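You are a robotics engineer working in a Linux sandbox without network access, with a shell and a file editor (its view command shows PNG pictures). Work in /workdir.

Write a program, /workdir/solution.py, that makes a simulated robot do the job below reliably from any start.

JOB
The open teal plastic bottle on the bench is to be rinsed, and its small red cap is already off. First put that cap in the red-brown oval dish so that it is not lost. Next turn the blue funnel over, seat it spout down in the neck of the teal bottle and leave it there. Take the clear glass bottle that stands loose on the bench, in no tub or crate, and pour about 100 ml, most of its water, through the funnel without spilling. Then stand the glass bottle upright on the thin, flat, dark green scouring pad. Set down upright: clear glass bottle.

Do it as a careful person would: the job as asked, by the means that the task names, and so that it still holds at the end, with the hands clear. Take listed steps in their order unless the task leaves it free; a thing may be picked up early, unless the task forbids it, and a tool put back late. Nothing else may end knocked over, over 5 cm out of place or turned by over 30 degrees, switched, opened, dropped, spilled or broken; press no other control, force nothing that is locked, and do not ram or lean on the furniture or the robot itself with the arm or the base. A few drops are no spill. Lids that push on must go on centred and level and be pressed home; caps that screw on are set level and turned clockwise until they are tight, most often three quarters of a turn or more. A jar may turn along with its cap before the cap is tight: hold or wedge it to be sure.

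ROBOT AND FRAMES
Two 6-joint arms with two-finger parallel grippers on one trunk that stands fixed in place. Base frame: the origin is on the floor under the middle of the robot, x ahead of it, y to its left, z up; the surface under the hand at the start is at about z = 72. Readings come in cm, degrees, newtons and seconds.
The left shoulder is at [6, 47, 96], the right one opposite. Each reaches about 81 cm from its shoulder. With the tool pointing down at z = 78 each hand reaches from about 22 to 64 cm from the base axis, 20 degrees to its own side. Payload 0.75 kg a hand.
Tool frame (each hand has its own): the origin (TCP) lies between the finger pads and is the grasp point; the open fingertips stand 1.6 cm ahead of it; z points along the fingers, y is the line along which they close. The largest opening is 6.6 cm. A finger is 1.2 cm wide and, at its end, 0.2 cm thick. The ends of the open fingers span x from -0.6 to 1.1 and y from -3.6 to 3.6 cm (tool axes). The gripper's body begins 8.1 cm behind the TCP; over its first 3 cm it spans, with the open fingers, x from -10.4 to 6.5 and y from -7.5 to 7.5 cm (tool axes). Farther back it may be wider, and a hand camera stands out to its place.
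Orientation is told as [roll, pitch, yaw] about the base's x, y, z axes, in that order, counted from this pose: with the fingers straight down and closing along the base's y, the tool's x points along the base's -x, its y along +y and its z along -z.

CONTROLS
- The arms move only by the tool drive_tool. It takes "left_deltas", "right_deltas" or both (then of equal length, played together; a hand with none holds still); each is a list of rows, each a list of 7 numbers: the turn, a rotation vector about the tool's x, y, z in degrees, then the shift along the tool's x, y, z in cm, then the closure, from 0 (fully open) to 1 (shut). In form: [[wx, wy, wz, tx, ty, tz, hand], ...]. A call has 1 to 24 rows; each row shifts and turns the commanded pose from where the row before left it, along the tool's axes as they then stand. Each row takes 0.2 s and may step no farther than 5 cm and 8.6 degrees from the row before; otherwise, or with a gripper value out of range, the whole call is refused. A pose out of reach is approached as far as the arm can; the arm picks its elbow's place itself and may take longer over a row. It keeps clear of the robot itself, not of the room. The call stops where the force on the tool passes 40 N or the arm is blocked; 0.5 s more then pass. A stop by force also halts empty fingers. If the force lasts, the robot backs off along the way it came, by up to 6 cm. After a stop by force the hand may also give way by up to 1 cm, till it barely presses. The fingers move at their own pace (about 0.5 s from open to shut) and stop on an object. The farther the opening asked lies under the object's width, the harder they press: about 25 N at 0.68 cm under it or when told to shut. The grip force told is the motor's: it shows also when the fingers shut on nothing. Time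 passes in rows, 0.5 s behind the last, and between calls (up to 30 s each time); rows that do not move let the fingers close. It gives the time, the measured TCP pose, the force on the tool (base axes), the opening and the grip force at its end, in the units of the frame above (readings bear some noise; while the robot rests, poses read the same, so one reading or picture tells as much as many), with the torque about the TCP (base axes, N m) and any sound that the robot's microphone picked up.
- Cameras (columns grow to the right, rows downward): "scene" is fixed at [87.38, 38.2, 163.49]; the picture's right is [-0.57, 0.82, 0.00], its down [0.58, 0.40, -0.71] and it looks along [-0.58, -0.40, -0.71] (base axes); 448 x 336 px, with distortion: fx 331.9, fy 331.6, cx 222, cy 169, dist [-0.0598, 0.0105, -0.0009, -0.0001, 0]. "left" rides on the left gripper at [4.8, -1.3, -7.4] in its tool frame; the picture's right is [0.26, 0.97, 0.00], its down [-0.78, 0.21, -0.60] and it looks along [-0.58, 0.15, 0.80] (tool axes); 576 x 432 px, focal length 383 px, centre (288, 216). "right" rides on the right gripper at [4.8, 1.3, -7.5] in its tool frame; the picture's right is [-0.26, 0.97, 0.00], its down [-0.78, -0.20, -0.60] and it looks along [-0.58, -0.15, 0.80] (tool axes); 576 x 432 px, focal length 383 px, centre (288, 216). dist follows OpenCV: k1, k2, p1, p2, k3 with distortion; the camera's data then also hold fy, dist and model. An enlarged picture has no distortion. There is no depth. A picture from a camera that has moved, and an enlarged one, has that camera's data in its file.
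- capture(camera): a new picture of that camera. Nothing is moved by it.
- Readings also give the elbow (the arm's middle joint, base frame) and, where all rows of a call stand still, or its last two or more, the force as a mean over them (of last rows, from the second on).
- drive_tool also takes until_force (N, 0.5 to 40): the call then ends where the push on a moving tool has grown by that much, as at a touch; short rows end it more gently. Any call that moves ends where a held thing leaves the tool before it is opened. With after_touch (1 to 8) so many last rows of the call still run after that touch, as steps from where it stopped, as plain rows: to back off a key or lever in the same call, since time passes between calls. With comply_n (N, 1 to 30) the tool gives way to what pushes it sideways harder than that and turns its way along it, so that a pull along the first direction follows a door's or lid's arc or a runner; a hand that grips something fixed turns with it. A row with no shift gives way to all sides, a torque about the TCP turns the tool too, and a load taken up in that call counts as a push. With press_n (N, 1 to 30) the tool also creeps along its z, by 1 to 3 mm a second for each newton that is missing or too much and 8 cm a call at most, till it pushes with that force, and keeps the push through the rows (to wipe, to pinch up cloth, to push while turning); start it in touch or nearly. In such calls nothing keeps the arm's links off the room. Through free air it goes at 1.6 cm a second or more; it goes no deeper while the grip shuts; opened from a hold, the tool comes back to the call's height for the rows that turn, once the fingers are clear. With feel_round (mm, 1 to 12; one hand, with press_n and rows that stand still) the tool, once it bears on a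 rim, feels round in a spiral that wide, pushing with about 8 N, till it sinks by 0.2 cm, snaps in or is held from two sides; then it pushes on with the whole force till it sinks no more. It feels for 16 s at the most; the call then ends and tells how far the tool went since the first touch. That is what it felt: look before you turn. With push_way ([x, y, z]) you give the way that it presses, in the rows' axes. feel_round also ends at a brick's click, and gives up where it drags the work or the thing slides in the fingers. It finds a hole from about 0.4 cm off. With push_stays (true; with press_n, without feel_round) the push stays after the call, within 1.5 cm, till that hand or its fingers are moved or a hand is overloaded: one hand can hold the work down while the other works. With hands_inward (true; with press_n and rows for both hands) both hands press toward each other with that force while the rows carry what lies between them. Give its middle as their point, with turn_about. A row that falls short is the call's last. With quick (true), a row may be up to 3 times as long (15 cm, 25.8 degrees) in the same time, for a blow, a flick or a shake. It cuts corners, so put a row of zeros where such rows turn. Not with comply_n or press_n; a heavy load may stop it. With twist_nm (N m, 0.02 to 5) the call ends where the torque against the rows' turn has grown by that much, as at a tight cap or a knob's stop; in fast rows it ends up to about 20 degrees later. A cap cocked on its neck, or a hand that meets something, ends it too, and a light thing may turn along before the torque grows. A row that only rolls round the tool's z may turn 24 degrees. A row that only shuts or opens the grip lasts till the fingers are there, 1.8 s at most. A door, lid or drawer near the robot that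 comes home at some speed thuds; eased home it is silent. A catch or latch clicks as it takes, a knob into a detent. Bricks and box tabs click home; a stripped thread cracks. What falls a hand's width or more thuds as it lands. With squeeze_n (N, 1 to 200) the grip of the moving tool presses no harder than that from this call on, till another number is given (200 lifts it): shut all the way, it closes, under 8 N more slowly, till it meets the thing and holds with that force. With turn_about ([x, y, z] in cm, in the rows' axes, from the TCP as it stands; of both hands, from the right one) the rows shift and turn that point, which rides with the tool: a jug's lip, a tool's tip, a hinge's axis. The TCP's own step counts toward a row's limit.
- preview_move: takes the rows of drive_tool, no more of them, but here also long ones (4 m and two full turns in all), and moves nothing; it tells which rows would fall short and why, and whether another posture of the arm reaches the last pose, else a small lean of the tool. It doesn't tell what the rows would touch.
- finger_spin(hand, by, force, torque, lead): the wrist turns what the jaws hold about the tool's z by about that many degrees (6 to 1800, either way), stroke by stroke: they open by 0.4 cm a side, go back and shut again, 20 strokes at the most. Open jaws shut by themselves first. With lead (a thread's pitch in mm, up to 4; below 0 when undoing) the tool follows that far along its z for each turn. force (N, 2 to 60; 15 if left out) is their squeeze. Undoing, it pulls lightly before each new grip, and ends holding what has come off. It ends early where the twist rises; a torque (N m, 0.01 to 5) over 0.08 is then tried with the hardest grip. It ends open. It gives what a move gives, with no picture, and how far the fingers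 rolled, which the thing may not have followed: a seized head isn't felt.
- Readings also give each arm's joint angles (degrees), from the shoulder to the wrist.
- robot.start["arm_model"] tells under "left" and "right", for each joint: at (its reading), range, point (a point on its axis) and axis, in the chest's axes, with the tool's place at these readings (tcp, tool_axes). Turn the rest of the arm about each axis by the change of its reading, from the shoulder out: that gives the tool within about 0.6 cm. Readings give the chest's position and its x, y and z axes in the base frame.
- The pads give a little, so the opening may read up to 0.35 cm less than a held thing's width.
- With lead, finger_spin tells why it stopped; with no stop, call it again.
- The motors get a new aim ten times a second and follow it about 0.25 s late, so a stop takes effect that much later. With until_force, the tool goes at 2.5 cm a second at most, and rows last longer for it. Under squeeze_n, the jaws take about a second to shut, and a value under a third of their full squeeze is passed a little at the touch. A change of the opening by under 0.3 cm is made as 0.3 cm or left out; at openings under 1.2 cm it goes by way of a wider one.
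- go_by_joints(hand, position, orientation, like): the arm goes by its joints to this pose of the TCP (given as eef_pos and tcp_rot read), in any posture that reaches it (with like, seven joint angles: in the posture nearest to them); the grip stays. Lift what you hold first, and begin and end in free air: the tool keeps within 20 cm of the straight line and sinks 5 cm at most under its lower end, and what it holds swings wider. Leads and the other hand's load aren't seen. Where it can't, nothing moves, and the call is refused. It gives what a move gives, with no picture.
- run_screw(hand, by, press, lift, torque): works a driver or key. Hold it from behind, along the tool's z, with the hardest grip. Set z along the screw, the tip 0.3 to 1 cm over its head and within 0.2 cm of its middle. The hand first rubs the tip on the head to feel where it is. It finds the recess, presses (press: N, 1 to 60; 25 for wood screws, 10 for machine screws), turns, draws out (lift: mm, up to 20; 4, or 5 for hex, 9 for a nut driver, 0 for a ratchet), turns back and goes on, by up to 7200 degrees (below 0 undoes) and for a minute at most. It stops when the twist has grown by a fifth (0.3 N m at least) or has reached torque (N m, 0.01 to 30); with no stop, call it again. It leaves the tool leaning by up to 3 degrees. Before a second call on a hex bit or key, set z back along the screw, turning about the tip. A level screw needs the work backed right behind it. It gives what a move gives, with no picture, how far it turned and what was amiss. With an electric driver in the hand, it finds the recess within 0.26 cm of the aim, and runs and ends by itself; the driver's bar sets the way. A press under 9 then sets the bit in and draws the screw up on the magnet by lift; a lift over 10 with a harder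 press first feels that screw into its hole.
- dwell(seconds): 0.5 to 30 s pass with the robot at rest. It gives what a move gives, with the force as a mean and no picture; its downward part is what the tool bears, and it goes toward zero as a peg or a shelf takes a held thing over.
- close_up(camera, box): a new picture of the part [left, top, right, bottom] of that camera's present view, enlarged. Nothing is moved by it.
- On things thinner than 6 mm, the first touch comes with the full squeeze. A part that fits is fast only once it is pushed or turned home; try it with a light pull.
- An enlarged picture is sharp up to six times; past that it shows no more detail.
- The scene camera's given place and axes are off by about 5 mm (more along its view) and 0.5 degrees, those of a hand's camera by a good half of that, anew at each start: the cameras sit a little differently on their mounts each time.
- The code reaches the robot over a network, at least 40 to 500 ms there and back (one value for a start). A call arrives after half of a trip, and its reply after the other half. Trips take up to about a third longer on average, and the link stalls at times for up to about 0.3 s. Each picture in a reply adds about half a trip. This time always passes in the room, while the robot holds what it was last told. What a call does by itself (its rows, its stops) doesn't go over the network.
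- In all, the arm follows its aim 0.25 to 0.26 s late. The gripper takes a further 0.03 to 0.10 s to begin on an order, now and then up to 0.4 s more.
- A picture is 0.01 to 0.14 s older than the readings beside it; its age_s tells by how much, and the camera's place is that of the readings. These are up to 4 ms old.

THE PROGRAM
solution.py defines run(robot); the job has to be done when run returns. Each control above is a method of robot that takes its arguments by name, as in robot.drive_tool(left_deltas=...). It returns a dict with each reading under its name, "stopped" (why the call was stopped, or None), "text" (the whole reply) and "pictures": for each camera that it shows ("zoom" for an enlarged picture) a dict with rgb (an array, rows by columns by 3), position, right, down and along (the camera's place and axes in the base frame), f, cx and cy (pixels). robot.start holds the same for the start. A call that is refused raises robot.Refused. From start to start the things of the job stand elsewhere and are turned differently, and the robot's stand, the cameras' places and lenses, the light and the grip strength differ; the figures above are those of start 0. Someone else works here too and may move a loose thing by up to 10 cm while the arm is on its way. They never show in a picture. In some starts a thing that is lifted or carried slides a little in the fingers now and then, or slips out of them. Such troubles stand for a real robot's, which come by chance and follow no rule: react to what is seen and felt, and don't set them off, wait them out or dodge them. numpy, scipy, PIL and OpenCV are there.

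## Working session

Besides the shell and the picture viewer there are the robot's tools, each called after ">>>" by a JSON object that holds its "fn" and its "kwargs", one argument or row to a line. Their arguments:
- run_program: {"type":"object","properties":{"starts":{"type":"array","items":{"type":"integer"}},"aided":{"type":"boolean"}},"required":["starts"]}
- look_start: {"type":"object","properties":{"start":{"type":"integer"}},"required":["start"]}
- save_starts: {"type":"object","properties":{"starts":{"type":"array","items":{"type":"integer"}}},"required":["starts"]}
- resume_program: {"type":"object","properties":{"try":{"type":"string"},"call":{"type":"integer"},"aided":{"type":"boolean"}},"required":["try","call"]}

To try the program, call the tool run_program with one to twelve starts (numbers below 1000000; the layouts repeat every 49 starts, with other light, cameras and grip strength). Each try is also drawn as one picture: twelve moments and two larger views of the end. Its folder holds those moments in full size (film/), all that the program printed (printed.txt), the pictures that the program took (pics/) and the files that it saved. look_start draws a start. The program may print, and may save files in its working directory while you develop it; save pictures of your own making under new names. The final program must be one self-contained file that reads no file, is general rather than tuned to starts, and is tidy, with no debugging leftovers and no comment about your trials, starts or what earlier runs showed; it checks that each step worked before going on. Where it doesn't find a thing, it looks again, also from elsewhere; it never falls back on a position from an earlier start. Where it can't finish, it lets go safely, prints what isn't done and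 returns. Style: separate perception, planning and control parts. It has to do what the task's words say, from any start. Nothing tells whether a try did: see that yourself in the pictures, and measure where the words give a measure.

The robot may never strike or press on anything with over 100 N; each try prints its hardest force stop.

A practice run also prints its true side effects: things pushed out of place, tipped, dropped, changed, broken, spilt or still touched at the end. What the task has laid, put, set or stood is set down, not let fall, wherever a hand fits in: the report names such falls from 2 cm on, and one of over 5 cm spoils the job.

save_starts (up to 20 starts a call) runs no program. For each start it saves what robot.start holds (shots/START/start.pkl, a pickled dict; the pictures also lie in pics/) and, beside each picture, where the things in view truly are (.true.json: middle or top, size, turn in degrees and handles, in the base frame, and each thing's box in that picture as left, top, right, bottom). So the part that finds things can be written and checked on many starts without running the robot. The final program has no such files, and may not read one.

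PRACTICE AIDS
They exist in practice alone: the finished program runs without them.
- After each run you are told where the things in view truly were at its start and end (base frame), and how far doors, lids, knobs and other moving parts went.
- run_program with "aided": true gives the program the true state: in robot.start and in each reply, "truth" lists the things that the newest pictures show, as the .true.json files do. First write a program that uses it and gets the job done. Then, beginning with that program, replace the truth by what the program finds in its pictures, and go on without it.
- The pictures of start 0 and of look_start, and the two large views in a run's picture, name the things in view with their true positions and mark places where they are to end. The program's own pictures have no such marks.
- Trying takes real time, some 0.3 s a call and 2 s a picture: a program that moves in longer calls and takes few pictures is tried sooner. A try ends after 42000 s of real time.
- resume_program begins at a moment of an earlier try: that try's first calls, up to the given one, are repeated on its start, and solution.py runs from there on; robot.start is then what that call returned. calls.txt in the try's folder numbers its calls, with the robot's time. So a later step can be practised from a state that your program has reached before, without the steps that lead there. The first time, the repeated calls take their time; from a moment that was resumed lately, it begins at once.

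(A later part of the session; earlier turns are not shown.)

```bash
cd /workdir && cat src/look.py src/job.py
```

```text
class Failed(Exception):
    """A step that cannot be done."""


class Missed(Exception):
    """A step that did not come off and may be tried again."""


class Station:
    """The two arms with their cameras, and the room as these have shown it."""

    REACH = bench_grid((17, 75), (-52, 52), 1.0).reshape(-1, 3)
    LOOKOUTS = {"left": [(40, 20), (48, 5), (32, 30), (55, 28), (32, 0)], "right": [(44, -20), (52, -6), (34, -32), (58, -28), (32, -8)]}

    def __init__(self, robot):
        self.robot, self.room = robot, Room()
        self.left, self.right = Arm(robot, "left"), Arm(robot, "right")
        self.planner = {self.left: Planner(self.left, self.right, self.room), self.right: Planner(self.right, self.left, self.room)}
        self.scene = View(robot.start["pictures"]["scene"])
        self.standing = list(THINGS)

    def hand_view(self, arm, past_load=False):
        picture = self.robot.capture(camera=arm.side)["pictures"][arm.side]
        screens = [apply(arm.pose, body) for body in finger_bodies(arm.gap)]
        if past_load and arm.load:
            screens += [apply(arm.pose @ arm.hold, body) for body in arm.load.patches[0].bodies]
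        return View(picture, arm, screens)

    def scene_view(self):
        return View(self.robot.capture(camera="scene")["pictures"]["scene"])

    def scene_close_up(self, point, half):
        u, v = self.scene.project(point)
        high = np.clip(half * self.scene.f / np.linalg.norm(point - self.scene.eye), 30, self.scene.height / 2)
        wide = high * self.scene.width / self.scene.height
        u, v = np.clip(u, wide, self.scene.width - wide), np.clip(v, high, self.scene.height - high)
        box = [int(a) for a in (u - wide, v - high, u + wide, v + high)]
        return View(self.robot.close_up(camera="scene", box=box)["pictures"]["zoom"])

    def take_in(self, view):
        """Update the room from a view; returns the sightings."""
        found = {}
        for thing in self.standing:
            places = self.REACH
            if thing in self.room.poses:
                places = places[np.linalg.norm(places - self.room.place(thing), axis=1) < 15]
            seen = spot(view, thing, places)
            if seen:
                found[thing] = seen
                self.room.note(thing, seen)
                for body in thing.patches[0].bodies:
                    view.screen(apply(seen.T, body), 1)
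        return found

    def go(self, arm, options, skip=(), speed=3.0, **wishes):
        """Travel to the first pose of the best option; returns its label, or None if there is no way."""
        for _ in range(3):
            path, label = self.planner[arm].choose(options, skip, **wishes)
            if path is not None:
                arm.follow(path, speed)
            if path is None or np.abs(arm.q - path[-1]).max() < 25:
                return label
        raise Stopped(arm, "the planned posture was not reached")

    def rest(self, arm):
        """Take an empty hand out of the way, to its own side."""
        rests = [pose(tool_axes(0, 90), arm.kin.shoulder + [ahead, 0, 20]) for ahead in (24, 30)]
        self.go(arm, [(0, [T], T) for T in rests], fine=False)

    def aim(self, arm, points, ranges, dips, skip, tried):
        """Bring a hand's camera to a view of some points, from elsewhere than the poses tried, and add it to these."""
        options = self.planner[arm].viewpoints(points, ranges, dips, skip)
        reached = self.go(arm, [o for o in options if all(distance(o[2], T)[0] > 10 for T in tried)], fine=False)
        tried.append(arm.pose)
        return reached is not None

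    def look_out(self, arm, number):
        """Go to a high view of one part of the bench."""
        options = self.planner[arm].viewpoints([[*self.LOOKOUTS[arm.side][number], BENCH]], (56, 52, 62), (100, 90, 80))
        self.go(arm, [o for o in options if o[2][2, 3] > TALL + 5], fine=False)

    def survey(self):
        for arm in (self.left, self.right):
            self.look_out(arm, 0)
        views = [self.hand_view(self.left), self.hand_view(self.right), self.scene_view()]
        for view in views:
            self.take_in(view)
        for thing in THINGS:
            if thing not in self.room.poses:
                views += self.hunt(thing)
        self.room.set_clutter(find_clutter(views, Room.CELLS))

    def hunt(self, thing):
        """Search the whole bench for a thing with the free hands; returns the views taken."""
        self.room.poses.pop(thing, None)
        views = []
        for number, arm in product(range(5), (self.left, self.right)):
            if arm.load is None:
                self.look_out(arm, number)
                views.append(self.hand_view(arm))
                if thing in self.take_in(views[-1]):
                    return views
        raise Failed(f"the {thing.name} cannot be found")

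    def inspect(self, arm, thing):
        """Find a thing afresh from close by."""
        tried = []
        for attempt in range(5):
            if attempt == 3:
                self.hunt(thing)
            elif attempt:
                self.take_in(self.scene_view())
            T = self.room.poses[thing]
            points = apply(T, thing.patches[0].outline(np.eye(4), apply(inverse(T), arm.kin.shoulder), 12)[0])
            ranges = [32 + more + 8 * (attempt in (1, 2)) for more in (0, 6, 12)]
            if self.aim(arm, points, ranges, (75, 90, 60), [thing], tried):
                seen = self.take_in(self.hand_view(arm, past_load=True)).get(thing)
                if seen:
                    self.room.doubts[thing] = max(self.room.doubts[thing], seen.doubt)
                    self.room.note(thing, seen)
                    return
        raise Failed(f"the {thing.name} cannot be made out")

    def look_at_glass(self, arm):
        """See how the glass bottle lies in the fingers now; returns the view and the bottle's pose."""
        view = self.hand_view(arm)
        T = slid_glass(view, arm.pose @ arm.hold)
        if T is not None:
            arm.hold = inverse(arm.pose) @ T
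        return view, arm.pose @ arm.hold

    def measure(self, observer, first, second):
        """The offset from a point on one thing to a point on another, as offset_between gives it."""
        middle = (apply(first[1], 5 * UP) + apply(*second[1:])) / 2
        return offset_between([self.hand_view(observer), self.scene_close_up(middle, 20)], first, second, 4.5)

    def relate(self, arm, observer, point, target, goal):
        """Measure from a point on the load to a goal on the target, and put the target there in the room.

        Returns the sightings of load and target, or None."""
        held, there = arm.pose @ arm.hold, self.room.poses[target]
        found = self.measure(observer, (arm.load, held, point), (target, there, goal))
        if found is None:
            return None
        self.room.shift(target, apply(held, point) + found[0] - apply(there, goal))
        return found[1:]
class Job(Station):
    """The four steps, and the handling that they share. A step may be begun anew at any point."""

    TO_POUR = 100.0

    def __init__(self, robot):
        super().__init__(robot)
        self.sources = {}  # where each thing was taken from
        self.gauge, self.water_left, self.water_wanted = Gauge(), None, None

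    def close_in(self, arm, thing, grip, stations):
        """Approach in steps, each aimed by a new picture; returns the thing's pose, or None if it is lost."""
        T = self.room.poses[thing]
        for k, station in enumerate(stations):
            arm.glide(T @ shifted(grip, station), within=0.5 if k == 0 else 0.25)
            seen = track(self.hand_view(arm), thing, T, 1.0 if k else 3.0, tilt=2.0 if k else 4.0)
            if seen is None or distance(seen.T, T)[0] > 4:
                return None
            T = seen.T
        arm.glide(T @ shifted(grip, stations[-1]))
        arm.glide(T @ grip, speed=0.8, stride=1.6)
        return T

    def pick(self, arm, thing, grips, widths, squeeze):
        """Take up a thing by the best of the grips; the fingers must stop between the two widths."""
        for _ in range(4):
            self.inspect(arm, thing)
            T = self.room.poses[thing]
            chosen = self.go(arm, [(cost, [T @ shifted(grip, stations[0]), T @ grip, shifted(T @ grip, 7 * UP)], (grip, stations))
                                   for cost, grip, stations in grips], [thing])
            if chosen is None:
                raise Failed(f"there is no way to take hold of the {thing.name}")
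            outside = arm.pose
            T = self.close_in(arm, thing, *chosen)
            if T is not None:
                arm.set_opening(0, squeeze_n=squeeze)
                arm.wait(0.4)
                if widths[0] < arm.gap < widths[1]:
                    arm.load, arm.hold, arm.width = thing, centred(inverse(arm.pose) @ T), arm.gap
                    self.sources[thing] = T[:3, 3]
                    self.standing.remove(thing)
                    arm.shift(7 * UP, speed=0.6)
                    return
                arm.set_opening(Arm.OPENING)
            arm.glide(outside, within=1.0)
        raise Failed(f"the {thing.name} could not be picked up")

    def carry(self, arm, place, ways, skip):
        """Carry the load to the start of the best of the ways about a place; returns that way's label."""
        options = [(cost, [shifted(T, place) @ inverse(arm.hold) for T in keys], label) for cost, keys, label in ways]
        label = self.go(arm, options, skip, 2.0, upright=30 if arm.load is GLASS else None)
        if label is None:
            raise Failed(f"there is no way to bring the {arm.load.name} to its place")
        if arm.load is GLASS:
            self.look_at_glass(arm)
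        return label

    def line_up(self, arm, observer, point, target, goal, ways, skip):
        """Carry the load to a goal on the target, and have the other hand measure how a point on it lies to that goal."""
        tried = []
        for attempt in range(6):
            place = apply(self.room.poses[target], goal)
            label = self.carry(arm, place, ways, skip)
            held = apply(arm.pose @ arm.hold, 5 * UP)
            points = np.linspace(held, place + 0.3 * (place - held), 5)
            away = 14 + np.linalg.norm(points[-1] - points[0])
            self.aim(observer, points, (away, away + 6, away + 12, away + 20), (65, 80, 50), [target], tried)
            seen = self.relate(arm, observer, point, target, goal)
            if seen is None:
                self.take_in(self.hand_view(observer))
                self.take_in(self.scene_view())
            elif np.linalg.norm(apply(self.room.poses[target], goal) - place) < 5 and (seen[0].view.hand or attempt > 2):
                return label
        raise Failed(f"the {arm.load.name} cannot be lined up with the {target.name}")

    def let_go(self, arm, *widths):
        arm.set_opening(*widths)
        self.room.put(arm.load, arm.pose @ arm.hold, 1.0)
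        arm.load = None

    def back_away(self, arm):
        arm.shift(-9 * unit(arm.pose[:3, 2] * [1, 1, 0]), speed=1.0)

    def loose_again(self, thing):
        """Reckon with a thing on the bench, somewhere below where it last was."""
        self.room.riders.pop(BOTTLE if thing is FUNNEL else None, None)
        self.room.put(thing, pose(np.eye(3), [*self.room.place(thing)[:2], BENCH]), 8.0)
        self.standing.append(thing)

    def cap_into_dish(self):
        arm = self.left
        if CAP in self.standing:
            self.inspect(arm, DISH)
            self.pick(arm, CAP, cap_grips(), (3.0, 3.9), 12)
        if arm.load:
            rest = self.carry(arm, self.room.place(DISH), cap_ways(), [DISH])
            dish = track(self.hand_view(arm, past_load=True), DISH, self.room.poses[DISH], 3.0)
            if dish is None or distance(dish.T, self.room.poses[DISH])[0] > 4:
                self.inspect(arm, DISH)
                raise Missed("the dish is not where it was")
            arm.glide(shifted(rest, dish.T[:3, 3] + 3 * UP) @ inverse(arm.hold), within=0.4)
            arm.glide(shifted(rest, dish.T[:3, 3]) @ inverse(arm.hold), speed=0.8, within=0.4)
            self.let_go(arm, 4.2, 5.0)
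            arm.shift(10 * UP)
            arm.set_opening(Arm.OPENING)
        tried = []
        for _ in range(4):
            view = self.hand_view(arm)
            dish = track(view, DISH, self.room.poses[DISH], 3.0)
            if dish and cap_in_dish(view, dish.T):
                return
            self.aim(arm, [self.room.place(DISH)], (24, 30), (100, 85), [DISH], tried)
        self.loose_again(CAP)
        raise Missed("the cap cannot be seen in the dish")

    def centre_spout(self, arm, observer):
        """Bring the funnel upright and its tip over the neck; returns the offset from tip to neck."""
        straighten = np.eye(3)
        for _ in range(6):
            tip, neck = apply(arm.pose @ arm.hold, TIP), apply(self.room.poses[BOTTLE], NECK)
            arm.glide(pose(straighten, neck + 2.7 * UP - straighten @ tip) @ arm.pose, speed=0.8, within=0.15)
            seen = self.relate(arm, observer, TIP, BOTTLE, NECK)
            if seen is None:
                break
            straighten = turn_onto(-seen[0].T[:3, 2], seen[1].T[:3, 2])
            offset = apply(self.room.poses[BOTTLE], NECK) - apply(arm.pose @ arm.hold, TIP)
            if np.hypot(*offset[:2]) < 0.35 and lean(straighten) < 5:
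                return offset
        raise Missed("the funnel's spout is not over the neck")

    def seat_funnel(self):
        arm, observer = self.left, self.right
        if FUNNEL in self.standing:
            self.pick(arm, FUNNEL, funnel_grips(), (1.0, 2.4), 200)
        if arm.load:
            self.line_up(arm, observer, TIP, BOTTLE, NECK, funnel_ways(), [BOTTLE])
            offset = self.centre_spout(arm, observer)
            arm.glide(shifted(arm.pose, offset + 1.0 * UP), speed=0.5, within=0.3, stride=1.0)
            arm.glide(shifted(arm.pose, -1.3 * UP), speed=0.5, within=1.0, stride=1.0)
            self.let_go(arm, *np.arange(arm.gap + 0.4, 4.8, 0.35))
            self.room.seat(FUNNEL, BOTTLE, SEAT)
            arm.shift(-1.0 * UP, speed=0.5)
            arm.set_opening(*np.linspace(5.0, Arm.OPENING, 5))
            self.back_away(arm)
        self.rest(arm)
        tried = []
        for _ in range(3):
            found = self.measure(observer, (FUNNEL, self.room.poses[FUNNEL], TIP), (BOTTLE, self.room.poses[BOTTLE], NECK))
            if found and np.hypot(*found[0][:2]) < 1.5 and found[0][2] > 2.0:
                return
            self.aim(observer, [self.room.place(FUNNEL), self.room.place(FUNNEL) - 16 * UP], (35, 42), (60, 75), [BOTTLE, FUNNEL], tried)
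        self.loose_again(FUNNEL)
        raise Missed("the funnel cannot be seen in the neck")

    def tip(self, yaw, tilt, roll=0.0, within=1.0):
        """Tip the glass bottle over the funnel to a true tilt."""
        arm, back = self.right, turn([1, 0, 0], self.gauge.misread)
        as_read = shifted(tipped(yaw, tilt), self.room.place(FUNNEL)) @ pose(back, GLASS_GRIP - back @ GLASS_GRIP)
        arm.glide(rolled(as_read, roll) @ inverse(arm.hold), within=within, stride=8)

    def measure_filling(self, yaw):
        """Tip the glass bottle as far as it goes without pouring, reading its water on the way."""
        looks = []
        for tilt in (38, 46, 54, 62, 68, 74, 78):
            self.tip(yaw, tilt)
            self.right.wait(1.0)
            looks.append(self.look_at_glass(self.right))
        self.water_left = self.gauge.calibrate(looks, 95, 200)
        if self.water_left is None:
            self.tip(yaw, 0)
            raise Missed("the water in the glass bottle cannot be made out")
        self.water_wanted = max(self.water_left - self.TO_POUR, 8.0)

    def pour_round(self, yaw, peak):
        """Tip the glass bottle to a peak and back, and see what is left."""
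        self.tip(yaw, 84, within=0.4)
        self.tip(yaw, peak)
        PROBE(self, 'peak')
        self.right.wait(2.5)
        self.tip(yaw, 78)
        before = self.water_left
        for tilt, roll in ((79, -25), (83, -25), (81, -12)):
            self.tip(yaw, tilt, roll)
            self.right.wait(2.0)
            left = self.gauge.read(*self.look_at_glass(self.right), max(0.4 * before - 15, 5), before + 12)
            if left is not None:
                return min(left, before)
        return before - max(0.6 * (before - self.water_wanted), 8)

    def pour(self):
        """A marble in the neck shuts the mouth when the bottle is tipped far, and frees it when it is tipped back: so pour in rounds."""
        arm, observer = self.right, self.left
        if GLASS in self.standing:
            self.pick(arm, GLASS, glass_grips(), (4.8, 6.0), 200)
        yaw = self.line_up(arm, observer, LABEL, FUNNEL, FOOT, pouring_ways(), [])
        self.tip(yaw, 20)
        if self.water_left is None:
            self.measure_filling(yaw)
        else:
            self.tip(yaw, 50)
            self.tip(yaw, 75)
        peak = pouring_tilt(self.water_wanted + 42)
        while self.water_left > self.water_wanted + 5 and peak < 104:
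            before, self.water_left = self.water_left, self.pour_round(yaw, peak)
            stuck = before - self.water_left < 0.3 * (before - self.water_wanted)
            peak += np.clip((self.water_left - self.water_wanted) / 24, 0.4, 1.4) + 0.7 * stuck
        for tilt in (76, 60, 30, 0):
            self.tip(yaw, tilt)
        PROBE(self, 'upright')
        if self.water_left > self.water_wanted + 12:
            raise Missed("too little water has come out")
        print(f"About {self.TO_POUR + self.water_wanted - self.water_left:.0f} ml are poured.")

    def stand_glass(self):
        arm, observer = self.right, self.left
        if GLASS in self.standing:
            self.pick(arm, GLASS, glass_grips(), (4.8, 6.0), 200)
        if arm.load:
            self.rest(observer)
            rest = self.line_up(arm, observer, FOOT, PAD, PAD_TOP, standing_ways(), [PAD])

            def at(height):
                return shifted(rest, apply(self.room.poses[PAD], PAD_TOP) + height * UP) @ inverse(arm.hold)

            arm.glide(at(3.5), within=0.4)
            self.look_at_glass(arm)
            if not self.relate(arm, observer, FOOT, PAD, PAD_TOP):
                raise Missed("the glass bottle cannot be seen over the pad")
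            arm.glide(at(1.8), speed=0.6, within=0.4)
            arm.lower(at(-0.7), 8)
            self.let_go(arm, 5.4, 5.8, 6.2, Arm.OPENING)
            self.back_away(arm)
        tried = []
        for _ in range(3):
            found = self.measure(observer, (GLASS, self.room.poses[GLASS], FOOT), (PAD, self.room.poses[PAD], PAD_TOP))
            if found and np.hypot(*found[0][:2]) < 2.5:
                self.rest(observer)
                self.rest(arm)
                return
            self.aim(observer, [self.room.place(PAD), self.room.place(PAD) + 6 * UP], (30, 38), (75, 60), [GLASS, PAD], tried)
        self.loose_again(GLASS)
        raise Missed("the glass bottle cannot be seen standing on the pad")

    def recover(self, trouble):
        """Get the hand whose move went wrong into free air, with the glass bottle upright."""
        arm = trouble.arm
        if isinstance(trouble, Dropped):
            thing = arm.load
            self.let_go(arm, Arm.OPENING)
            self.loose_again(thing)
        if arm.load is None:
            arm.set_opening(Arm.OPENING)
            arm.shift(-8 * arm.pose[:3, 2], speed=1.0)
        else:
            right = turn_onto((arm.pose @ arm.hold)[:3, 2], UP) if arm.load is GLASS else np.eye(3)
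            arm.glide(pose(right @ arm.pose[:3, :3], arm.pose[:3, 3] + 6 * UP), within=1.0)

    def put_back(self, arm):
        """Stand the load where it was taken from."""
        source = self.sources[arm.load]
        rest = self.carry(arm, source, standing_ways(), [])
        arm.glide(shifted(rest, source + 2 * UP) @ inverse(arm.hold), within=0.4)
        arm.lower(shifted(rest, source - UP) @ inverse(arm.hold), 8)
        self.let_go(arm, *np.linspace(arm.gap + 0.4, Arm.OPENING, 4))
        arm.shift(-9 * arm.pose[:3, 2], speed=1.0)

    def attempt(self, action, *arguments):
        """Do something, and begin it anew after a mishap; True once it has worked."""
        mishap = None
        for _ in range(6):
            try:
                if mishap:
                    mishap, trouble = None, mishap
                    self.recover(trouble)
                action(*arguments)
                return True
            except Stopped as trouble:
                print(f"The {trouble.arm.side} arm stopped: {trouble}.")
                mishap = trouble
            except (Missed, self.robot.Refused) as trouble:
                print(f"Trying again: {trouble}.")
            except Failed as trouble:
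                print(f"Giving up: {trouble}.")
                break
        return False


def run(robot):
    job = Job(robot)
    steps = [(job.survey, "find the things"), (job.cap_into_dish, "put the cap in the dish"),
             (job.seat_funnel, "seat the funnel in the teal bottle"), (job.pour, "pour 100 ml through the funnel"),
             (job.stand_glass, "stand the glass bottle on the pad")]
    while steps and job.attempt(steps[0][0]):
        steps.pop(0)
    for arm in (job.left, job.right):
        if arm.load:
            job.attempt(job.put_back, arm)
    print("Not done: " + "; ".join(what for _, what in steps) + "." if steps else "The job is done.")
```

```bash
cd /workdir && cat src/cam.py src/see.py src/water.py
```

```text
BENCH = 72.0


def ramp(x, a, b):
    return np.clip((x - a) / (b - a), 0.0, 1.0)


class Colour:
    """A range of hue (degrees), saturation and brightness (0 to 255), with soft borders."""

    def __init__(self, hue, saturation, brightness=(12, 25), too_vivid=(300, 301)):
        self.hue, self.saturation, self.brightness, self.too_vivid = hue, saturation, brightness, too_vivid

    def likeness(self, h, s, v):
        a, b, c, d = self.hue
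        h = b + wrap(h - b)
        vivid = ramp(s, *self.too_vivid) * ramp(v, 30, 60)
        return ramp(h, a, b) * ramp(h, d, c) * ramp(s, *self.saturation) * ramp(v, *self.brightness) * (1 - vivid)


class View:
    """A picture with its camera; `frame` takes camera axes (right, down, along) to the base frame."""

    def __init__(self, picture, hand=None, screens=()):
        self.rgb = np.ascontiguousarray(picture["rgb"], np.uint8)
        axes = np.array([picture["right"], picture["down"], picture["along"]], float).T
        self.frame = pose(Rotation.from_matrix(axes).as_matrix(), picture["position"])
        self.eye = self.frame[:3, 3]
        self.f = float(picture["f"])
        self.K = np.array([[self.f, 0, picture["cx"]], [0, picture.get("fy", self.f), picture["cy"]], [0, 0, 1]], float)
        self.dist = np.array(picture.get("dist", np.zeros(5)), float)
        self.height, self.width = self.rgb.shape[:2]
        self.hand = hand
        self.smooth = cv2.GaussianBlur(self.rgb.astype(np.float32), (0, 0), 0.7)
        h, s, v = np.moveaxis(cv2.cvtColor(self.smooth, cv2.COLOR_RGB2HSV), -1, 0)
        self.hsv = h, 255 * s, v
        self.maps = {}
        self.open = np.ones((self.height, self.width), np.float32)
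        for points in screens:
            self.screen(points)

    def project(self, points):
        """Pixels of points; those behind or far beside the camera land far outside the picture."""
        p = apply(inverse(self.frame), points)
        depth = np.maximum(p[..., 2], 1e-3)
        x, y = p[..., 0] / depth, p[..., 1] / depth
        shrink = np.minimum(1.0, 20.0 / np.maximum(np.hypot(x, y), 1e-9))
        x, y = x * shrink, y * shrink
        if self.dist.any():
            k1, k2, p1, p2, _ = self.dist
            r2 = np.minimum(x * x + y * y, 1.5)
            gain = 1 + k1 * r2 + k2 * r2 * r2
            x, y = x * gain + 2 * p1 * x * y + p2 * (r2 + 2 * x * x), y * gain + p1 * (r2 + 2 * y * y) + 2 * p2 * x * y
        return np.stack([self.K[0, 0] * x + self.K[0, 2] - 0.5, self.K[1, 1] * y + self.K[1, 2] - 0.5], -1)

    def rays(self, pixels):
        flat = np.asarray(pixels, float).reshape(-1, 1, 2) + 0.5
        xy = cv2.undistortPoints(flat, self.K, self.dist).reshape(-1, 2)
        d = np.c_[xy, np.ones(len(xy))] @ self.frame[:3, :3].T
        return (d / np.linalg.norm(d, axis=1, keepdims=True)).reshape(np.shape(pixels)[:-1] + (3,))

    def screen(self, points, margin=3):
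        """Mark the part of the picture that a convex body hides."""
        hull = cv2.convexHull(np.round(self.project(points)).astype(np.int32))
        cv2.fillConvexPoly(self.open, hull, 0.0)
        cv2.polylines(self.open, [hull], True, 0.0, 2 * margin + 1)

    def likeness(self, colour):
        if colour not in self.maps:
            self.maps[colour] = colour.likeness(*self.hsv).astype(np.float32)
        return self.maps[colour]

    def sample(self, image, points):
        """Values of an image of this view at a table of points; zero outside the picture."""
        uv = self.project(points).astype(np.float32)
        return cv2.remap(image, uv[..., 0], uv[..., 1], cv2.INTER_LINEAR)

    def shows(self, points):
        return self.sample(self.open, np.reshape(points, (-1, 1, 3))).reshape(np.shape(points)[:-1]) > 0.99
def ring(height, a, b=None, squareness=2.0, count=48):
    t = np.linspace(0, 2 * np.pi, count, endpoint=False)
    c, s = np.cos(t), np.sin(t)
    x, y = np.sign(c) * np.abs(c) ** (2 / squareness), np.sign(s) * np.abs(s) ** (2 / squareness)
    return np.c_[a * x, (a if b is None else b) * y, np.full(count, float(height))]


def solid(*rings):
    """A convex body, given by its level sections."""
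    return np.vstack([ring(*r) for r in rings])


def horizon(points, eye):
    """Corners of a convex body's outline as seen from `eye`, and the outward normals of the edges that follow them."""
    d = points - eye
    d /= np.linalg.norm(d, axis=1, keepdims=True)
    middle = unit(d.mean(0))
    u = unit(np.cross(middle, [0.3, 0.5, 0.81]))
    flat = np.c_[d @ u, d @ np.cross(middle, u)] / np.maximum(d @ middle, 0.02)[:, None]
    order = cv2.convexHull((flat * 1000).astype(np.float32), returnPoints=False)[:, 0]
    normals = np.cross(d[order], np.roll(d[order], -1, 0))
    normals /= np.linalg.norm(normals, axis=1, keepdims=True) + 1e-15
    return points[order], normals * -np.sign(normals @ middle)[:, None]


class Patch:
    """A region of one colour: the union of some convex bodies."""

    def __init__(self, colour, *bodies):
        self.colour, self.bodies = colour, bodies

    def outline(self, T, eye, count):
        """About `count` points spread along the outline, and the outward directions there."""
        hulls = [horizon(apply(T, body), eye) for body in self.bodies]
        runs = [np.r_[0, np.cumsum(np.linalg.norm(np.cross(np.roll(p, -1, 0) - p, p - eye), axis=1))] for p, _ in hulls]
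        step = sum(run[-1] for run in runs) / count
        points, normals = [], []
        for k, ((corners, outward), run) in enumerate(zip(hulls, runs)):
            at = np.interp(np.arange(0, run[-1], step), run, np.arange(len(run)))
            edge = np.minimum(at.astype(int), len(corners) - 1)
            p = corners[edge] + (at - edge)[:, None] * (np.roll(corners, -1, 0) - corners)[edge]
            beside = p + 0.08 * outward[edge] - eye
            free = np.ones(len(p), bool)
            for _, other in hulls[:k] + hulls[k + 1:]:
                free &= (beside @ other.T).max(1) > 0
            points.append(p[free])
            normals.append(outward[edge][free])
        return np.vstack(points), np.vstack(normals)


class Band(Patch):
    """The near half of a strip round a cylinder."""

    def __init__(self, colour, radius, low, high):
        super().__init__(colour)
        self.radius, self.low, self.high = radius, low, high

    def outline(self, T, eye, count):
        x, y, _ = apply(inverse(T), eye)
        half = np.arccos(min(self.radius / np.hypot(x, y), 0.99))
        along = np.arctan2(y, x) + half * np.linspace(-0.75, 0.75, count // 4)
        points, edges, ways = [], [], []
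        for a, heights, up in ((along, self.high, 1), (along, self.low, -1),
                               (np.arctan2(y, x) + half, np.linspace(self.low + 0.3, self.high - 0.3, count // 4), 0),
                               (np.arctan2(y, x) - half, np.linspace(self.low + 0.3, self.high - 0.3, count // 4), 0)):
            a, heights = np.broadcast_arrays(a, heights)
            out = np.c_[np.cos(a), np.sin(a), 0 * a]
            points.append(self.radius * out + heights[:, None] * UP)
            edges.append(np.cross(UP, out) if up else 0 * out + UP)
            ways.append(0 * out + up * UP if up else out)
        points, edges, ways = apply(T, np.vstack(points)), np.vstack(edges) @ T[:3, :3].T, np.vstack(ways) @ T[:3, :3].T
        normals = np.cross(edges, points - eye)
        normals /= np.linalg.norm(normals, axis=1, keepdims=True)
        return points, normals * np.sign(np.sum(normals * ways, 1))[:, None]


class Thing:
    """What the program knows of a thing. Its frame lies in the middle of its foot, z up."""

    def __init__(self, name, patches, balls, height, yaws=(0,), enough=0.55):
        self.name, self.patches, self.height, self.yaws, self.enough = name, patches, height, yaws, enough
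        self.balls = np.array(balls, float)


def balls_round(height, a, b, radius, count):
    return [(*p, radius) for p in ring(height, a, b, count=count)]


RED = Colour((-14, -8, 7, 11), (100, 135), (35, 55))
RED_BROWN = Colour((-2, 3, 14, 19), (80, 115), (20, 35))
BLUE = Colour((200, 210, 250, 262), (25, 55))
TEAL = Colour((156, 166, 196, 206), (30, 60), (8, 16), too_vivid=(185, 235))
DARK_GREEN = Colour((100, 118, 163, 172), (30, 50))
YELLOW_GREEN = Colour((35, 41, 120, 135), (85, 125), (30, 50))

CAP = Thing("red cap", [Patch(RED, solid((0, 1.8), (2.55, 1.78), (2.8, 1.6)))], [(0, 0, 1.4, 2.0)], 2.8, enough=0.72)
DISH = Thing("oval dish", [Patch(RED_BROWN, solid((0, 6.8, 3.4, 2.8), (2.8, 8.4, 4.8, 2.8)))],
             balls_round(1.7, 7.4, 4.0, 1.3, 16), 3.0, range(0, 180, 20))
FUNNEL = Thing("funnel", [Patch(BLUE, solid((0, 5.75), (0.7, 5.75)), solid((0.7, 5.42), (7.56, 0.78)),
                                 solid((7.56, 0.78), (12.5, 0.57)))],
               balls_round(0.9, 4.8, 4.8, 1.1, 12) + [(0, 0, 2.6, 3.4), (0, 0, 6, 1.6), (0, 0, 9, 0.9), (0, 0, 11.8, 0.7)], 12.5)
BOTTLE = Thing("teal bottle", [Patch(TEAL, solid((0, 4.1, 3.2, 2.6), (0.8, 4.4, 3.5, 2.6), (16.4, 4.4, 3.5, 2.6),
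                                                 (17.9, 3.75, 3.1, 2.6), (22.3, 1.73)),
                                     solid((22.3, 1.73), (23.1, 1.51)), solid((23.1, 1.51), (24.5, 1.51)))],
               [(0, 0, z, 4.6) for z in (3, 6, 9, 12, 15)] + [(0, 0, 19.5, 3.0), (0, 0, 22.5, 2.0), (0, 0, 24.8, 1.9)], 24.5, (0, 45, 90, 135))
GLASS = Thing("glass bottle", [Band(YELLOW_GREEN, 2.95, 3.1, 6.66)],
              [(0, 0, z, 3.2) for z in (2.5, 5, 7.5, 10, 13, 16)] + [(0, 0, 19, 2.2), (0, 0, 21.5, 1.9)], 22.8, enough=0.42)
PAD = Thing("scouring pad", [Patch(DARK_GREEN, solid((0, 6.25, 4.4, 30), (0.5, 6.25, 4.4, 30)))], [(0, 0, 0, 0.5)], 0.5, range(0, 180, 20))
THINGS = (BOTTLE, GLASS, FUNNEL, DISH, CAP, PAD)


def finger_bodies(gap):
    """The two fingers as convex bodies in the tool's frame."""
    corners = np.array([(-0.3, 0, 1.7), (1.15, 0, 1.7), (-0.3, 0.35, 1.7), (1.15, 0.35, 1.7),
                        (-1.3, 0, -4), (2.6, 0, -4), (-1.3, 2.4, -4), (2.6, 2.4, -4), (-1.6, 0, -7), (2.6, 0, -7)])
    return [(corners + [0, gap / 2 - 0.08, 0]) * [1, side, 1] for side in (1, -1)]


class Sighting:
    """A thing's pose as one view shows it; `support` is the share of its outline in view that lies on an edge."""

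    def __init__(self, T, view, support, in_view):
        self.T, self.view, self.support, self.in_view = T, view, support, in_view
        self.range = np.linalg.norm(T[:3, 3] - view.eye)
        self.doubt = 1.3 if view.hand is None else 0.4 + 0.05 * self.range


def search(view, thing, places, turns, keep):
    """The likeliest poses among these places and turns, by the thing's colour inside and outside its outline."""
    patch = thing.patches[0]
    likeness = view.likeness(patch.colour)
    tiles = np.round((places - places.mean(0)) / 12.0)
    found = []
    for tile in np.unique(tiles, axis=0):
        here = places[np.all(tiles == tile, axis=1)]
        for R in turns:
            points, normals = patch.outline(pose(R, here.mean(0)), view.eye, 64)
            points, middle = points - here.mean(0), points.mean(0) - here.mean(0)
            tinted = view.sample(likeness, here[:, None] + (points[::4] + middle) / 2).mean(1)
            tinted += view.sample(likeness, here[:, None] + (points - 0.4 * normals)[::2]).mean(1)
            some = here[tinted > 0.1]
            if len(some):
                at = some[:, None] + points
                shown = view.sample(view.open, at)
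                inner, outer = view.sample(likeness, at - 0.4 * normals), view.sample(likeness, at + 0.7 * normals)
                core = view.sample(likeness, (at + some[:, None] + middle) / 2)
                score = np.sum(shown * (0.8 * inner + 0.2 * core - 0.7 * outer), 1) / (shown.sum(1) + 0.15 * len(points))
                found.append((score.max(), pose(R, some[score.argmax()])))
    best = []
    for score, T in sorted(found, key=lambda a: -a[0]):
        if score > 0.12 and len(best) < keep and all(distance(T, other)[0] > 4 for other in best):
            best.append(T)
    return best


def edges_near(view, colour, points, normals, reach):
    """How far along the normals (pixels) the colour ends, and how clearly."""
    scale = np.linalg.norm(points - view.eye, axis=1) / view.f
    step = max(0.25, reach / 12)
    width = max(3, round(1.5 / step))
    t = step * np.arange(-12 - width, 13 + width)
    line = points[:, None] + normals[:, None] * (scale[:, None] * t)[..., None]
    total = np.cumsum(view.sample(view.likeness(colour), line), 1)
    inner, outer = (total[:, width:-width] - total[:, :-2 * width]) / width, (total[:, 2 * width:] - total[:, width:-width]) / width
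    t = t[width:-width]
    shown = view.sample(view.open, line)
    shown = shown[:, :-2 * width] * shown[:, 2 * width:] > 0.98
    strength = (inner - outer) * shown
    best = np.argmax(strength * (1 - 0.4 * (t / reach) ** 2), 1)
    rows = np.arange(len(points))
    if reach > 3:
        return t[best] + step / 2, strength[rows, best]
    rgb = view.sample(view.smooth, line)
    contrast = np.linalg.norm(rgb[:, width + 2:2 - width] - rgb[:, width - 2:-2 - width], axis=-1)
    sharp = np.argmax(contrast * (np.abs(t - t[best][:, None]) < 2.1), 1)
    return t[sharp], strength[rows, best]


def fit(view, thing, start, slack=(3.0, 1.5, 4.0), reach=1.5):
    """Fit a thing's outline to a view. `slack` is how far it may be from `start`: across and along its axis (cm), and in tilt."""
    T, middle = start, [0, 0, thing.height / 2]
    (across, along, tilt), axes = slack, start[:3, :3]
    prior = 1 / np.array([across, across, along, *np.radians([tilt, tilt, 30.0 if len(thing.yaws) > 1 else 0.01])])
    widest = reach * view.f / np.linalg.norm(apply(T, middle) - view.eye)
    for pixels in [r for r in (48, 24, 24, 12, 12, 6, 6) if r < max(1.5 * widest, 7)] + [3, 3]:
        rows, offsets, shown, total = [], [], 0, 0
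        centre = apply(T, middle)
        for patch in thing.patches:
            points, normals = patch.outline(T, view.eye, 160)
            offset, strength = edges_near(view, patch.colour, points, normals, pixels)
            gain = view.f / np.linalg.norm(points - view.eye, axis=1)
            rows.append((np.c_[normals @ axes, np.cross(points - centre, normals) @ axes] * gain[:, None])[strength > 0.3])
            offsets.append(offset[strength > 0.3])
            shown, total = shown + view.shows(points).sum(), total + len(points)
        J, e = np.vstack(rows), np.concatenate(offsets)
        if len(e) < 8:
            return Sighting(T, view, 0.0, shown / total)
        moved = np.r_[(centre - apply(start, middle)) @ axes, np.radians(rotvec(axes.T @ T[:3, :3]))]
        x = np.zeros(6)
        for spread in (pixels, pixels / 2, pixels / 3, pixels / 4, pixels / 4):
            w = 0.1 / (pixels / 4) ** 2 / (1 + ((e - J @ x) / spread) ** 2)
            x = np.linalg.solve(J.T @ (J * w[:, None]) + np.diag(prior ** 2), J.T @ (w * e) - prior ** 2 * moved)
        R = axes @ from_rotvec(np.degrees(moved[3:] + x[3:]))
        T = pose(R, centre + axes @ x[:3] - R @ middle)
    tolerance = 1.2 + 0.04 * np.linalg.norm(J[:, :3], axis=1)
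    return Sighting(T, view, np.sum(np.abs(e - J @ x) < tolerance) / max(shown, 1), shown / total)


def spot(view, thing, places):
    """A sighting of a thing that stands on the bench at one of the places, or None."""
    slack = (3.0, 0.6, 1.0) if view.hand is None else (3.0, 2.0, 4.0)
    seen = [fit(view, thing, T, slack) for T in search(view, thing, places, [about_z(yaw) for yaw in thing.yaws], 3)]
    seen = [s for s in seen if s.support > thing.enough and s.in_view > 0.55 and abs(s.T[2, 3] - BENCH) < 1.5 + 0.07 * s.range]
    return max(seen, key=lambda s: s.support, default=None)


def track(view, thing, T, spread, turns=None, tilt=4.0):
    """A sighting of a thing within about `spread` cm of where it is expected, or None."""
    steps = np.linspace(-spread, spread, 17)
    across = np.stack(np.meshgrid(steps, steps), -1).reshape(-1, 2) @ view.frame[:3, :2].T
    along = spread * unit(T[:3, 3] - view.eye)
    starts = [start for depth in (0, -0.6, 0.6)
              for start in search(view, thing, T[:3, 3] + depth * along + across, turns or [T[:3, :3]], 1)]
    seen = [fit(view, thing, start, (spread, spread, tilt), reach) for start in starts + [T] for reach in (0.5, 1.2)]
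    seen = [s for s in seen if s.support > 0.45 and s.in_view > 0.1 and distance(s.T, T)[0] < 2 * spread + 0.03 * s.range]
    return max(seen, key=lambda s: s.support - 0.02 * distance(s.T, T)[0] / spread, default=None)


def near_wall(view, T, radius, heights, angles):
    """A table of points on a cylinder about the z axis of T, in that frame; the angles count from the side facing the camera."""
    x, y, _ = apply(inverse(T), view.eye)
    z, angle = np.meshgrid(heights, np.arctan2(y, x) + angles, indexing="ij")
    return np.stack([radius * np.cos(angle), radius * np.sin(angle), z], -1)


def slid_glass(view, T):
    """The pose of the held glass bottle, which may have slid along its axis since it was at T, or None."""
    label, slides = GLASS.patches[0], np.arange(-3.0, 3.0, 0.025)
    wall = near_wall(view, T, label.radius, label.high + slides, np.linspace(-0.7, 0.7, 40))
    total = np.cumsum(view.sample(view.likeness(label.colour), apply(T, wall)).mean(1))
    top_edge = (total[12:-24] - total[:-36]) / 12 - (total[36:] - total[12:-24]) / 24
    return T @ pose(np.eye(3), slides[12 + top_edge.argmax()] * UP) if top_edge.max() > 0.4 else None


def offset_between(views, first, second, spread):
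    """From a point on one thing to a point on another, each given as (thing, expected pose, point), by the views that show both.

    A camera's own error cancels in this. Returns the offset and the first view's two sightings, or None."""
    weight, total, pairs = np.zeros((3, 3)), np.zeros(3), []
    for view in views:
        a, b = (track(view, thing, T, spread, tilt=6.0) for thing, T, _ in (first, second))
        if a and b:
            start, end = apply(a.T, first[2]), apply(b.T, second[2])
            ray = unit(end - view.eye)
            W = np.eye(3) - (1 - (5 / b.range) ** 2) * np.outer(ray, ray)
            weight, total = weight + W, total + W @ (end - start)
            pairs.append((a, b))
    return (np.linalg.solve(weight, total), *pairs[0]) if pairs else None


def cap_in_dish(view, dish):
    """A sighting of the cap on the floor of the dish, against which it stands out by its brightness alone, or None."""
    floor = apply(dish, np.vstack([ring(0.5, a, a / 2) for a in (2, 4, 6)]))
    dark = np.median(view.sample(view.hsv[2], floor[:, None])[view.shows(floor)]) if view.shows(floor).any() else 255.0
    bright = Colour((-14, -8, 12, 16), (80, 110), (1.2 * dark, 1.45 * dark))
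    top = Thing(CAP.name, [Patch(bright, solid((2.6, 1.7), (2.8, 1.65)))], CAP.balls, CAP.height)
    places = apply(dish, bench_grid((-6, 6.1), (-3, 3.1), 0.4).reshape(-1, 3) + (0.4 - BENCH) * UP)
    seen = [fit(view, top, T, (1.0, 0.7, 4.0), 0.5) for T in search(view, top, places, [dish[:3, :3]], 2)]
    return max((s for s in seen if s.support > 0.45 and s.in_view > 0.5), key=lambda s: s.support, default=None)


def bench_grid(xs, ys, step):
    return np.stack(np.meshgrid(np.arange(*xs, step), np.arange(*ys, step), BENCH, indexing="ij"), -1)[:, :, 0]


def find_clutter(views, cells):
    """The bench cells that every view of them shows covered by something large and strongly coloured."""
    seen, bare = np.zeros(cells.shape[:2], bool), np.zeros(cells.shape[:2], bool)
    for view in views:
        vivid = cv2.morphologyEx((view.hsv[1] > 150).astype(np.float32), cv2.MORPH_CLOSE, np.ones((15, 15), np.uint8))
        shown = view.shows(cells)
        seen |= shown
        bare |= shown & (view.sample(vivid, cells) < 0.5)
    return cv2.morphologyEx((seen & ~bare).astype(np.uint8), cv2.MORPH_OPEN, np.ones((2, 2), np.uint8))
GLASS_INSIDE = np.array([(0.7, 2.5), (10.5, 2.5), (12, 2.2), (13.2, 1.3), (14.5, 1.9), (16, 1.8), (18, 1.5), (20, 1.1), (21, 0.8), (22.8, 0.8)])


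def water_volume(up, level):
    """Millilitres in the glass bottle below the plane up . p = level, which is given in the bottle's frame."""
    z, dz = np.linspace(*GLASS_INSIDE[[0, -1], 0], 400, retstep=True)
    r = np.interp(z, *GLASS_INSIDE.T)
    a = np.arccos(np.clip((up[2] * z - level) / (r * max(np.hypot(*up[:2]), 0.02)), -1, 1))
    return dz * np.sum(r * r * (a - np.sin(a) * np.cos(a)))


def water_level(up, volume):
    return brentq(lambda level: water_volume(up, level) - max(volume, 0.1), -30, 30, xtol=0.01)


def water_surface(view, T, least, most, misreads):
    """The water's surface in the frame of the tipped glass bottle at T, as (up, level), or None.

    It is the clearest line on the near wall, above the label, that stands for `least` to `most` millilitres.
    `misreads` are the angles by which the bottle may be tipped farther than T says."""
    step, radius = 0.03, GLASS_INSIDE[0, 1]
    wall = near_wall(view, T, radius, np.arange(6.85, 10.8, step), np.arange(-1.0, 1.0, step / radius))
    tangent = np.cross(UP, wall) / radius
    rgb = cv2.GaussianBlur(np.log(view.sample(view.smooth, apply(T, wall)) + 4), (0, 0), 1.0)
    gradient = np.array(np.gradient(np.stack([rgb.mean(-1), rgb[..., 0] - rgb[..., 2]]), step, axis=(1, 2)))
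    along, around = gradient / np.maximum(np.sqrt(np.sum(gradient ** 2, (0, 1))), 0.7)
    clearest, surface = 0.29, None
    for misread in misreads:
        up = turn(np.cross(UP, T[2, :3]), misread) @ T[2, :3]
        bins = np.round((wall @ up + 10) / step).astype(int).ravel()
        brighter, browner, length = (np.bincount(bins, a.ravel())
                                     for a in (*(along * up[2] + around * (tangent @ up)), np.hypot(up[2], tangent @ up)))
        clarity = np.sqrt(gaussian_filter1d((brighter ** 2 + browner ** 2) / (length + 40) ** 2, 1.5))
        levels = np.arange(len(clarity)) * step - 10
        clarity *= (levels > water_level(up, least)) & (levels < water_level(up, most))
        if clarity.max() > clearest:
            clearest, surface = clarity.max(), (up, levels[clarity.argmax()])
    return surface


class Gauge:
    """Reads the water in the held glass bottle, and learns its own errors from one filling seen at several tilts."""

    def __init__(self):
        self.misread, self.bias = 0.0, 0.0  # degrees of tilt beyond the arm's reading, and cm by which the line is seen too high

    def calibrate(self, looks, least, most):
        """Learn from (view, the bottle's pose) pairs at growing tilts; returns the millilitres, or None."""
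        found = [(water_surface(view, T, least, most, np.arange(-8, 8.1, 0.5)), lean(T)) for view, T in looks]
        found = [(*surface, tilt) for surface, tilt in found if surface]
        if len(found) < 4:
            return None
        self.misread = np.median([np.degrees(np.arccos(up[2])) - tilt for up, _, tilt in found[-4:]])
        biases = np.arange(-0.25, 0.26, 0.02)
        volumes = np.array([[water_volume(up, level - bias * np.hypot(*up[:2])) for up, level, _ in found] for bias in biases])
        middles = np.median(volumes, 1)
        best = np.argmin(np.minimum(np.abs(volumes - middles[:, None]), 6).mean(1) + 30 * biases ** 2)
        self.bias = biases[best]
        return middles[best]

    def read(self, view, T, least, most):
        surface = water_surface(view, T, least, most, self.misread + np.arange(-2, 2.1, 0.5))
        return surface and water_volume(surface[0], surface[1] - self.bias)
```

```bash
cd /workdir && cat src/hook.py sim.py build.sh dev.py show.py multi.py
```

```text
# ---- development hook (not in the final program)
import pickle as _pk, time as _tm
np.set_printoptions(precision=2, suppress=True, linewidth=200)
_LOG = []; _VIEWS = []; _ROBOT = [None]; _NAMES = {CAP: 'lid', DISH: 'soap dish', FUNNEL: 'funnel', BOTTLE: 'thick bleach bottle', GLASS: 'dirty bottle', PAD: 'scouring pad'}
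_out = open('trace.txt', 'w')
_print = print
def print(*a):
    _print(*a, file=_out, flush=True)
    if str(a[0])[:1] not in ' [' and not str(a[0]).startswith('SOUND'): _print(*a)
class _Spy:
    def __init__(s, r): s.r = r; s.start = r.start; s.Refused = r.Refused; s.n = 0; s.t = 0; s.truth = r.start.get('truth')
    def __getattr__(s, name):
        def call(**k):
            rep = getattr(s.r, name)(**k); s.n += 1; s.t = rep.get('time', s.t)
            if rep.get('truth'): s.truth = rep['truth']
            if rep.get('stopped'): print('STOP', s.n, rep['stopped'])
            if 'sound' in rep and rep['sound']: print('SOUND', s.n, rep['sound'])
            return rep
        return call
_vinit = View.__init__
def _init(self, picture, hand=None, screens=()):
    _vinit(self, picture, hand, screens); self.id = len(_VIEWS); r = _ROBOT[0]
    _VIEWS.append(dict(pic={k: (cv2.imencode('.png', np.ascontiguousarray(v, np.uint8))[1] if k == 'rgb' else v) for k, v in picture.items()}, cam=hand.side if hand else 'scene', screens=list(screens), call=r.n, truth=r.truth,
                       T=hand.pose.copy() if hand else None, gap=hand.gap if hand else None, hold=hand.hold if hand else None, seen=[]))
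View.__init__ = _init
def _wrap(f):
    def g(view, thing, *a, **k):
        s = f(view, thing, *a, **k); V = _VIEWS[view.id]
        V['seen'].append((f.__name__, thing.name, None if s is None else s.T, None if s is None else s.support, a[0] if f.__name__ == 'track' else None))
        if s is not None:
            err = ''
            for t in V['truth'] or []:
                if t['name'] == _NAMES.get(thing) and f.__name__ == 'spot': err = f"err {s.T[:2, 3] - np.array(t['centre'][:2]) + (about_z(t['yaw'])[:2, 0] if thing is FUNNEL else 0)}"
            print(f"  v{view.id} c{V['call']} {V['cam']} {f.__name__} {thing.name}: {s.T[:3, 3]} ax {s.T[:3, 2]} sup {s.support:.2f} vis {s.in_view:.2f} {err}")
        elif f.__name__ == 'track': print(f"  v{view.id} c{V['call']} {V['cam']} track {thing.name}: NONE")
        return s
    return g
spot = _wrap(spot); track = _wrap(track)
_tih = slid_glass
def slid_glass(view, T):
    s = _tih(view, T); V = _VIEWS[view.id]; V['seen'].append(('hand', GLASS.name, s, 1, T))
    print(f"  v{view.id} c{V['call']} in hand:", None if s is None else apply(inverse(view.hand.pose) @ s, GLASS_GRIP)); return s
_rw = water_surface
def water_surface(view, T, *a):
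    r = _rw(view, T, *a); print(f'  WATER v{view.id} tilt {lean(T):.1f}', r and f'V {water_volume(*r):.1f} misread {np.degrees(np.arccos(r[0][2])) - lean(T):.1f}'); return r
_cid = cap_in_dish
def cap_in_dish(view, dish):
    s = _cid(view, dish); print('  cap in dish', s and (apply(inverse(dish), s.T[:3, 3]), round(s.support, 2))); return s
_ob = offset_between
def offset_between(views, a, b, spread):
    r = _ob(views, a, b, spread); print('  OFFSET', a[0].name, '->', b[0].name, r and r[0], 'expected', apply(*b[1:]) - apply(*a[1:])); return r
def PROBE(job, tag):
    print('  PROBE', tag, f'true tilt {lean(job.right.pose @ job.right.hold) + job.gauge.misread:.1f} left {job.water_left:.1f} wanted {job.water_wanted:.1f} misread {job.gauge.misread:.1f} bias {job.gauge.bias:.2f}')
    if tag == 'peak' and job.water_left > 100: v = job.hand_view(job.left); _VIEWS[v.id].update(tag='peak')
def _trace(cls, name):
    f = getattr(cls, name)
    def g(self, *a, **k):
        r = _ROBOT[0]; print(f'[{r.t:.0f}s c{r.n}] {name}', *[getattr(x, 'side', getattr(x, 'name', '')) for x in a]); return f(self, *a, **k)
    setattr(cls, name, g)
for _n in ('survey', 'hunt', 'inspect', 'pick', 'close_in', 'let_go', 'cap_into_dish', 'seat_funnel', 'pour', 'stand_glass', 'line_up', 'recover', 'put_back'):
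    if hasattr(Job, _n): _trace(Job, _n)
_choose = Planner.choose
def _ch(self, options, skip=(), *a, **k):
    t = _tm.process_time(); p, l = _choose(self, options, skip, *a, **k)
    print('  plan', self.arm.side, None if p is None else (np.round(p[-1]), np.round(self.gaps(p[-1], skip), 1)), f'{_tm.process_time() - t:.1f}s'); return p, l
Planner.choose = _ch
_run = run; _JOB = []
_jinit = Job.__init__
def _ji(self, robot): _JOB.append(self); _jinit(self, robot)
Job.__init__ = _ji
def run(robot):
    _ROBOT[0] = _Spy(robot)
    try:
        _run(_ROBOT[0]); job = _JOB[0]
        if job.water_left is not None and job.right.load is None:
            T = job.room.poses[GLASS]
            for a in (job.right, job.left):
                if job.aim(a, [apply(T, 2 * UP)], (18, 22, 26, 32), (55, 65, 75), [], []):
                    v = job.hand_view(a); _VIEWS[v.id].update(tag='end', glass=T); job.rest(a); break
    finally:
        _pk.dump(dict(views=_VIEWS, free=_JOB[0].room.free, extra=_LOG), open('views.pkl', 'wb')); _out.close()
from dev import *
class R: pass
def fake():
    r=R(); r.start=pickle.load(open('shots/0/start.pkl','rb')); L,Rr=Arm(r,'left'),Arm(r,'right'); room=Room(); return L,Rr,room
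#!/bin/sh
cd /workdir; cat src/kin.py src/cam.py > solution.py
for f in see water plan ways arm look job $*; do printf '\n\n' >> solution.py; cat src/$f.py >> solution.py; done
python -m py_compile solution.py
import pickle,json,sys,glob,os
for _f in ('kin','cam','see','water','plan','ways','arm'): exec(open(f'/workdir/src/{_f}.py').read())
from sheet import sheet
np.set_printoptions(precision=2,suppress=True,linewidth=170)
def rectify(v,base,z0,z1,half,ppc=40,axis=UP,grid=True):
    base=np.array(base,float); side=unit(np.cross(base-v.eye,axis))
    zs=np.arange(z1,z0,-1/ppc); ys=np.arange(-half,half,1/ppc)
    G=base+zs[:,None,None]*axis+ys[None,:,None]*side
    uv=v.project(G).astype(np.float32)
    im=cv2.remap(np.ascontiguousarray(v.rgb[...,::-1]),uv[...,0],uv[...,1],cv2.INTER_CUBIC)
    if grid:
        for z in range(int(np.ceil(z0)),int(z1)+1):
            r=int(round((z1-z)*ppc)); cv2.putText(im,str(z),(0,r+4),0,.4,(255,255,0),1)
            for y in range(-int(half),int(half)+1): cv2.circle(im,(int(round((y+half)*ppc)),r),1,(0,0,255) if y==0 else (255,255,0),-1)
    return im
def logview(l):
    return View(l['pic'],screens=[apply(l['T'],b) for b in finger_bodies(l['gap'])] if l['cam']!='scene' else ())
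def overlay(v,items,scale=1,shade=True):
    im=np.ascontiguousarray(v.rgb[...,::-1]).copy()
    if shade:
        e=cv2.morphologyEx(v.open,cv2.MORPH_GRADIENT,np.ones((2,2),np.uint8))>0; im[e]=(255,0,255)
    im=cv2.resize(im,None,fx=scale,fy=scale,interpolation=cv2.INTER_CUBIC)
    for thing,T in items:
        for p in thing.patches:
            for u in v.project(p.outline(T,v.eye,120)[0]):
                u=(u+0.5)*scale-0.5
                if abs(u).max()<5000: cv2.circle(im,(int(round(u[0]*16)),int(round(u[1]*16))),12,(0,255,255),-1,cv2.LINE_AA,4)
    return im
def load(run): return pickle.load(open(glob.glob(f'runs/{run}*')[0]+'/log.pkl','rb'))
def runpic(run,name):
    d=glob.glob(f'runs/{run}*')[0]; p=json.load(open(f'{d}/pics/{name}.json')); p['rgb']=cv2.imread(f'{d}/pics/{name}.png')[...,::-1]; return p
BYNAME={t.name:t for t in list(globals().values()) if isinstance(t,Thing)}
def views(run):
    D=pickle.load(open(glob.glob(f'runs/{run}*')[0]+'/views.pkl','rb'))
    for V in D['views']: V['pic']['rgb']=cv2.imdecode(V['pic']['rgb'],1)
    return D['views']
def mkview(V): return View(V['pic'],None if V['cam']=='scene' else V['cam'],V['screens'])
from dev import *
Vs=views(sys.argv[1]); sel=[int(a) for a in sys.argv[2].split(',')] if sys.argv[2]!='all' else list(range(3,len(Vs)))
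cols=int(sys.argv[3]) if len(sys.argv)>3 else 3; sc=float(sys.argv[4]) if len(sys.argv)>4 else 0.9; plain=len(sys.argv)>5
sheet([overlay(mkview(Vs[i]),[] if plain else [(BYNAME[n],T) for _,n,T,*_ in Vs[i]['seen'] if T is not None and n in BYNAME],shade=False) for i in sel],'tmp/a.png',cols,sc,[f"{i} {Vs[i]['cam']}" for i in sel])
# usage: multi.py cols scale plain|fit RUN:ids RUN:ids ...
from dev import *
ims=[];labs=[]
for a in sys.argv[4:]:
    run,ids=a.split(':'); Vs=views(run)
    for i in map(int,ids.split(',')):
        V=Vs[i]; ims.append(overlay(mkview(V),[] if sys.argv[3]=='plain' else [(BYNAME[n],T if T is not None else E) for _,n,T,_,E in V['seen'] if (T is not None or E is not None and sys.argv[3]=='exp') and n in BYNAME],shade=False)); labs.append(f"{run[-3:]} {i} {V['cam']}")
sheet(ims,'tmp/a.png',int(sys.argv[1]),float(sys.argv[2]),labs)
```

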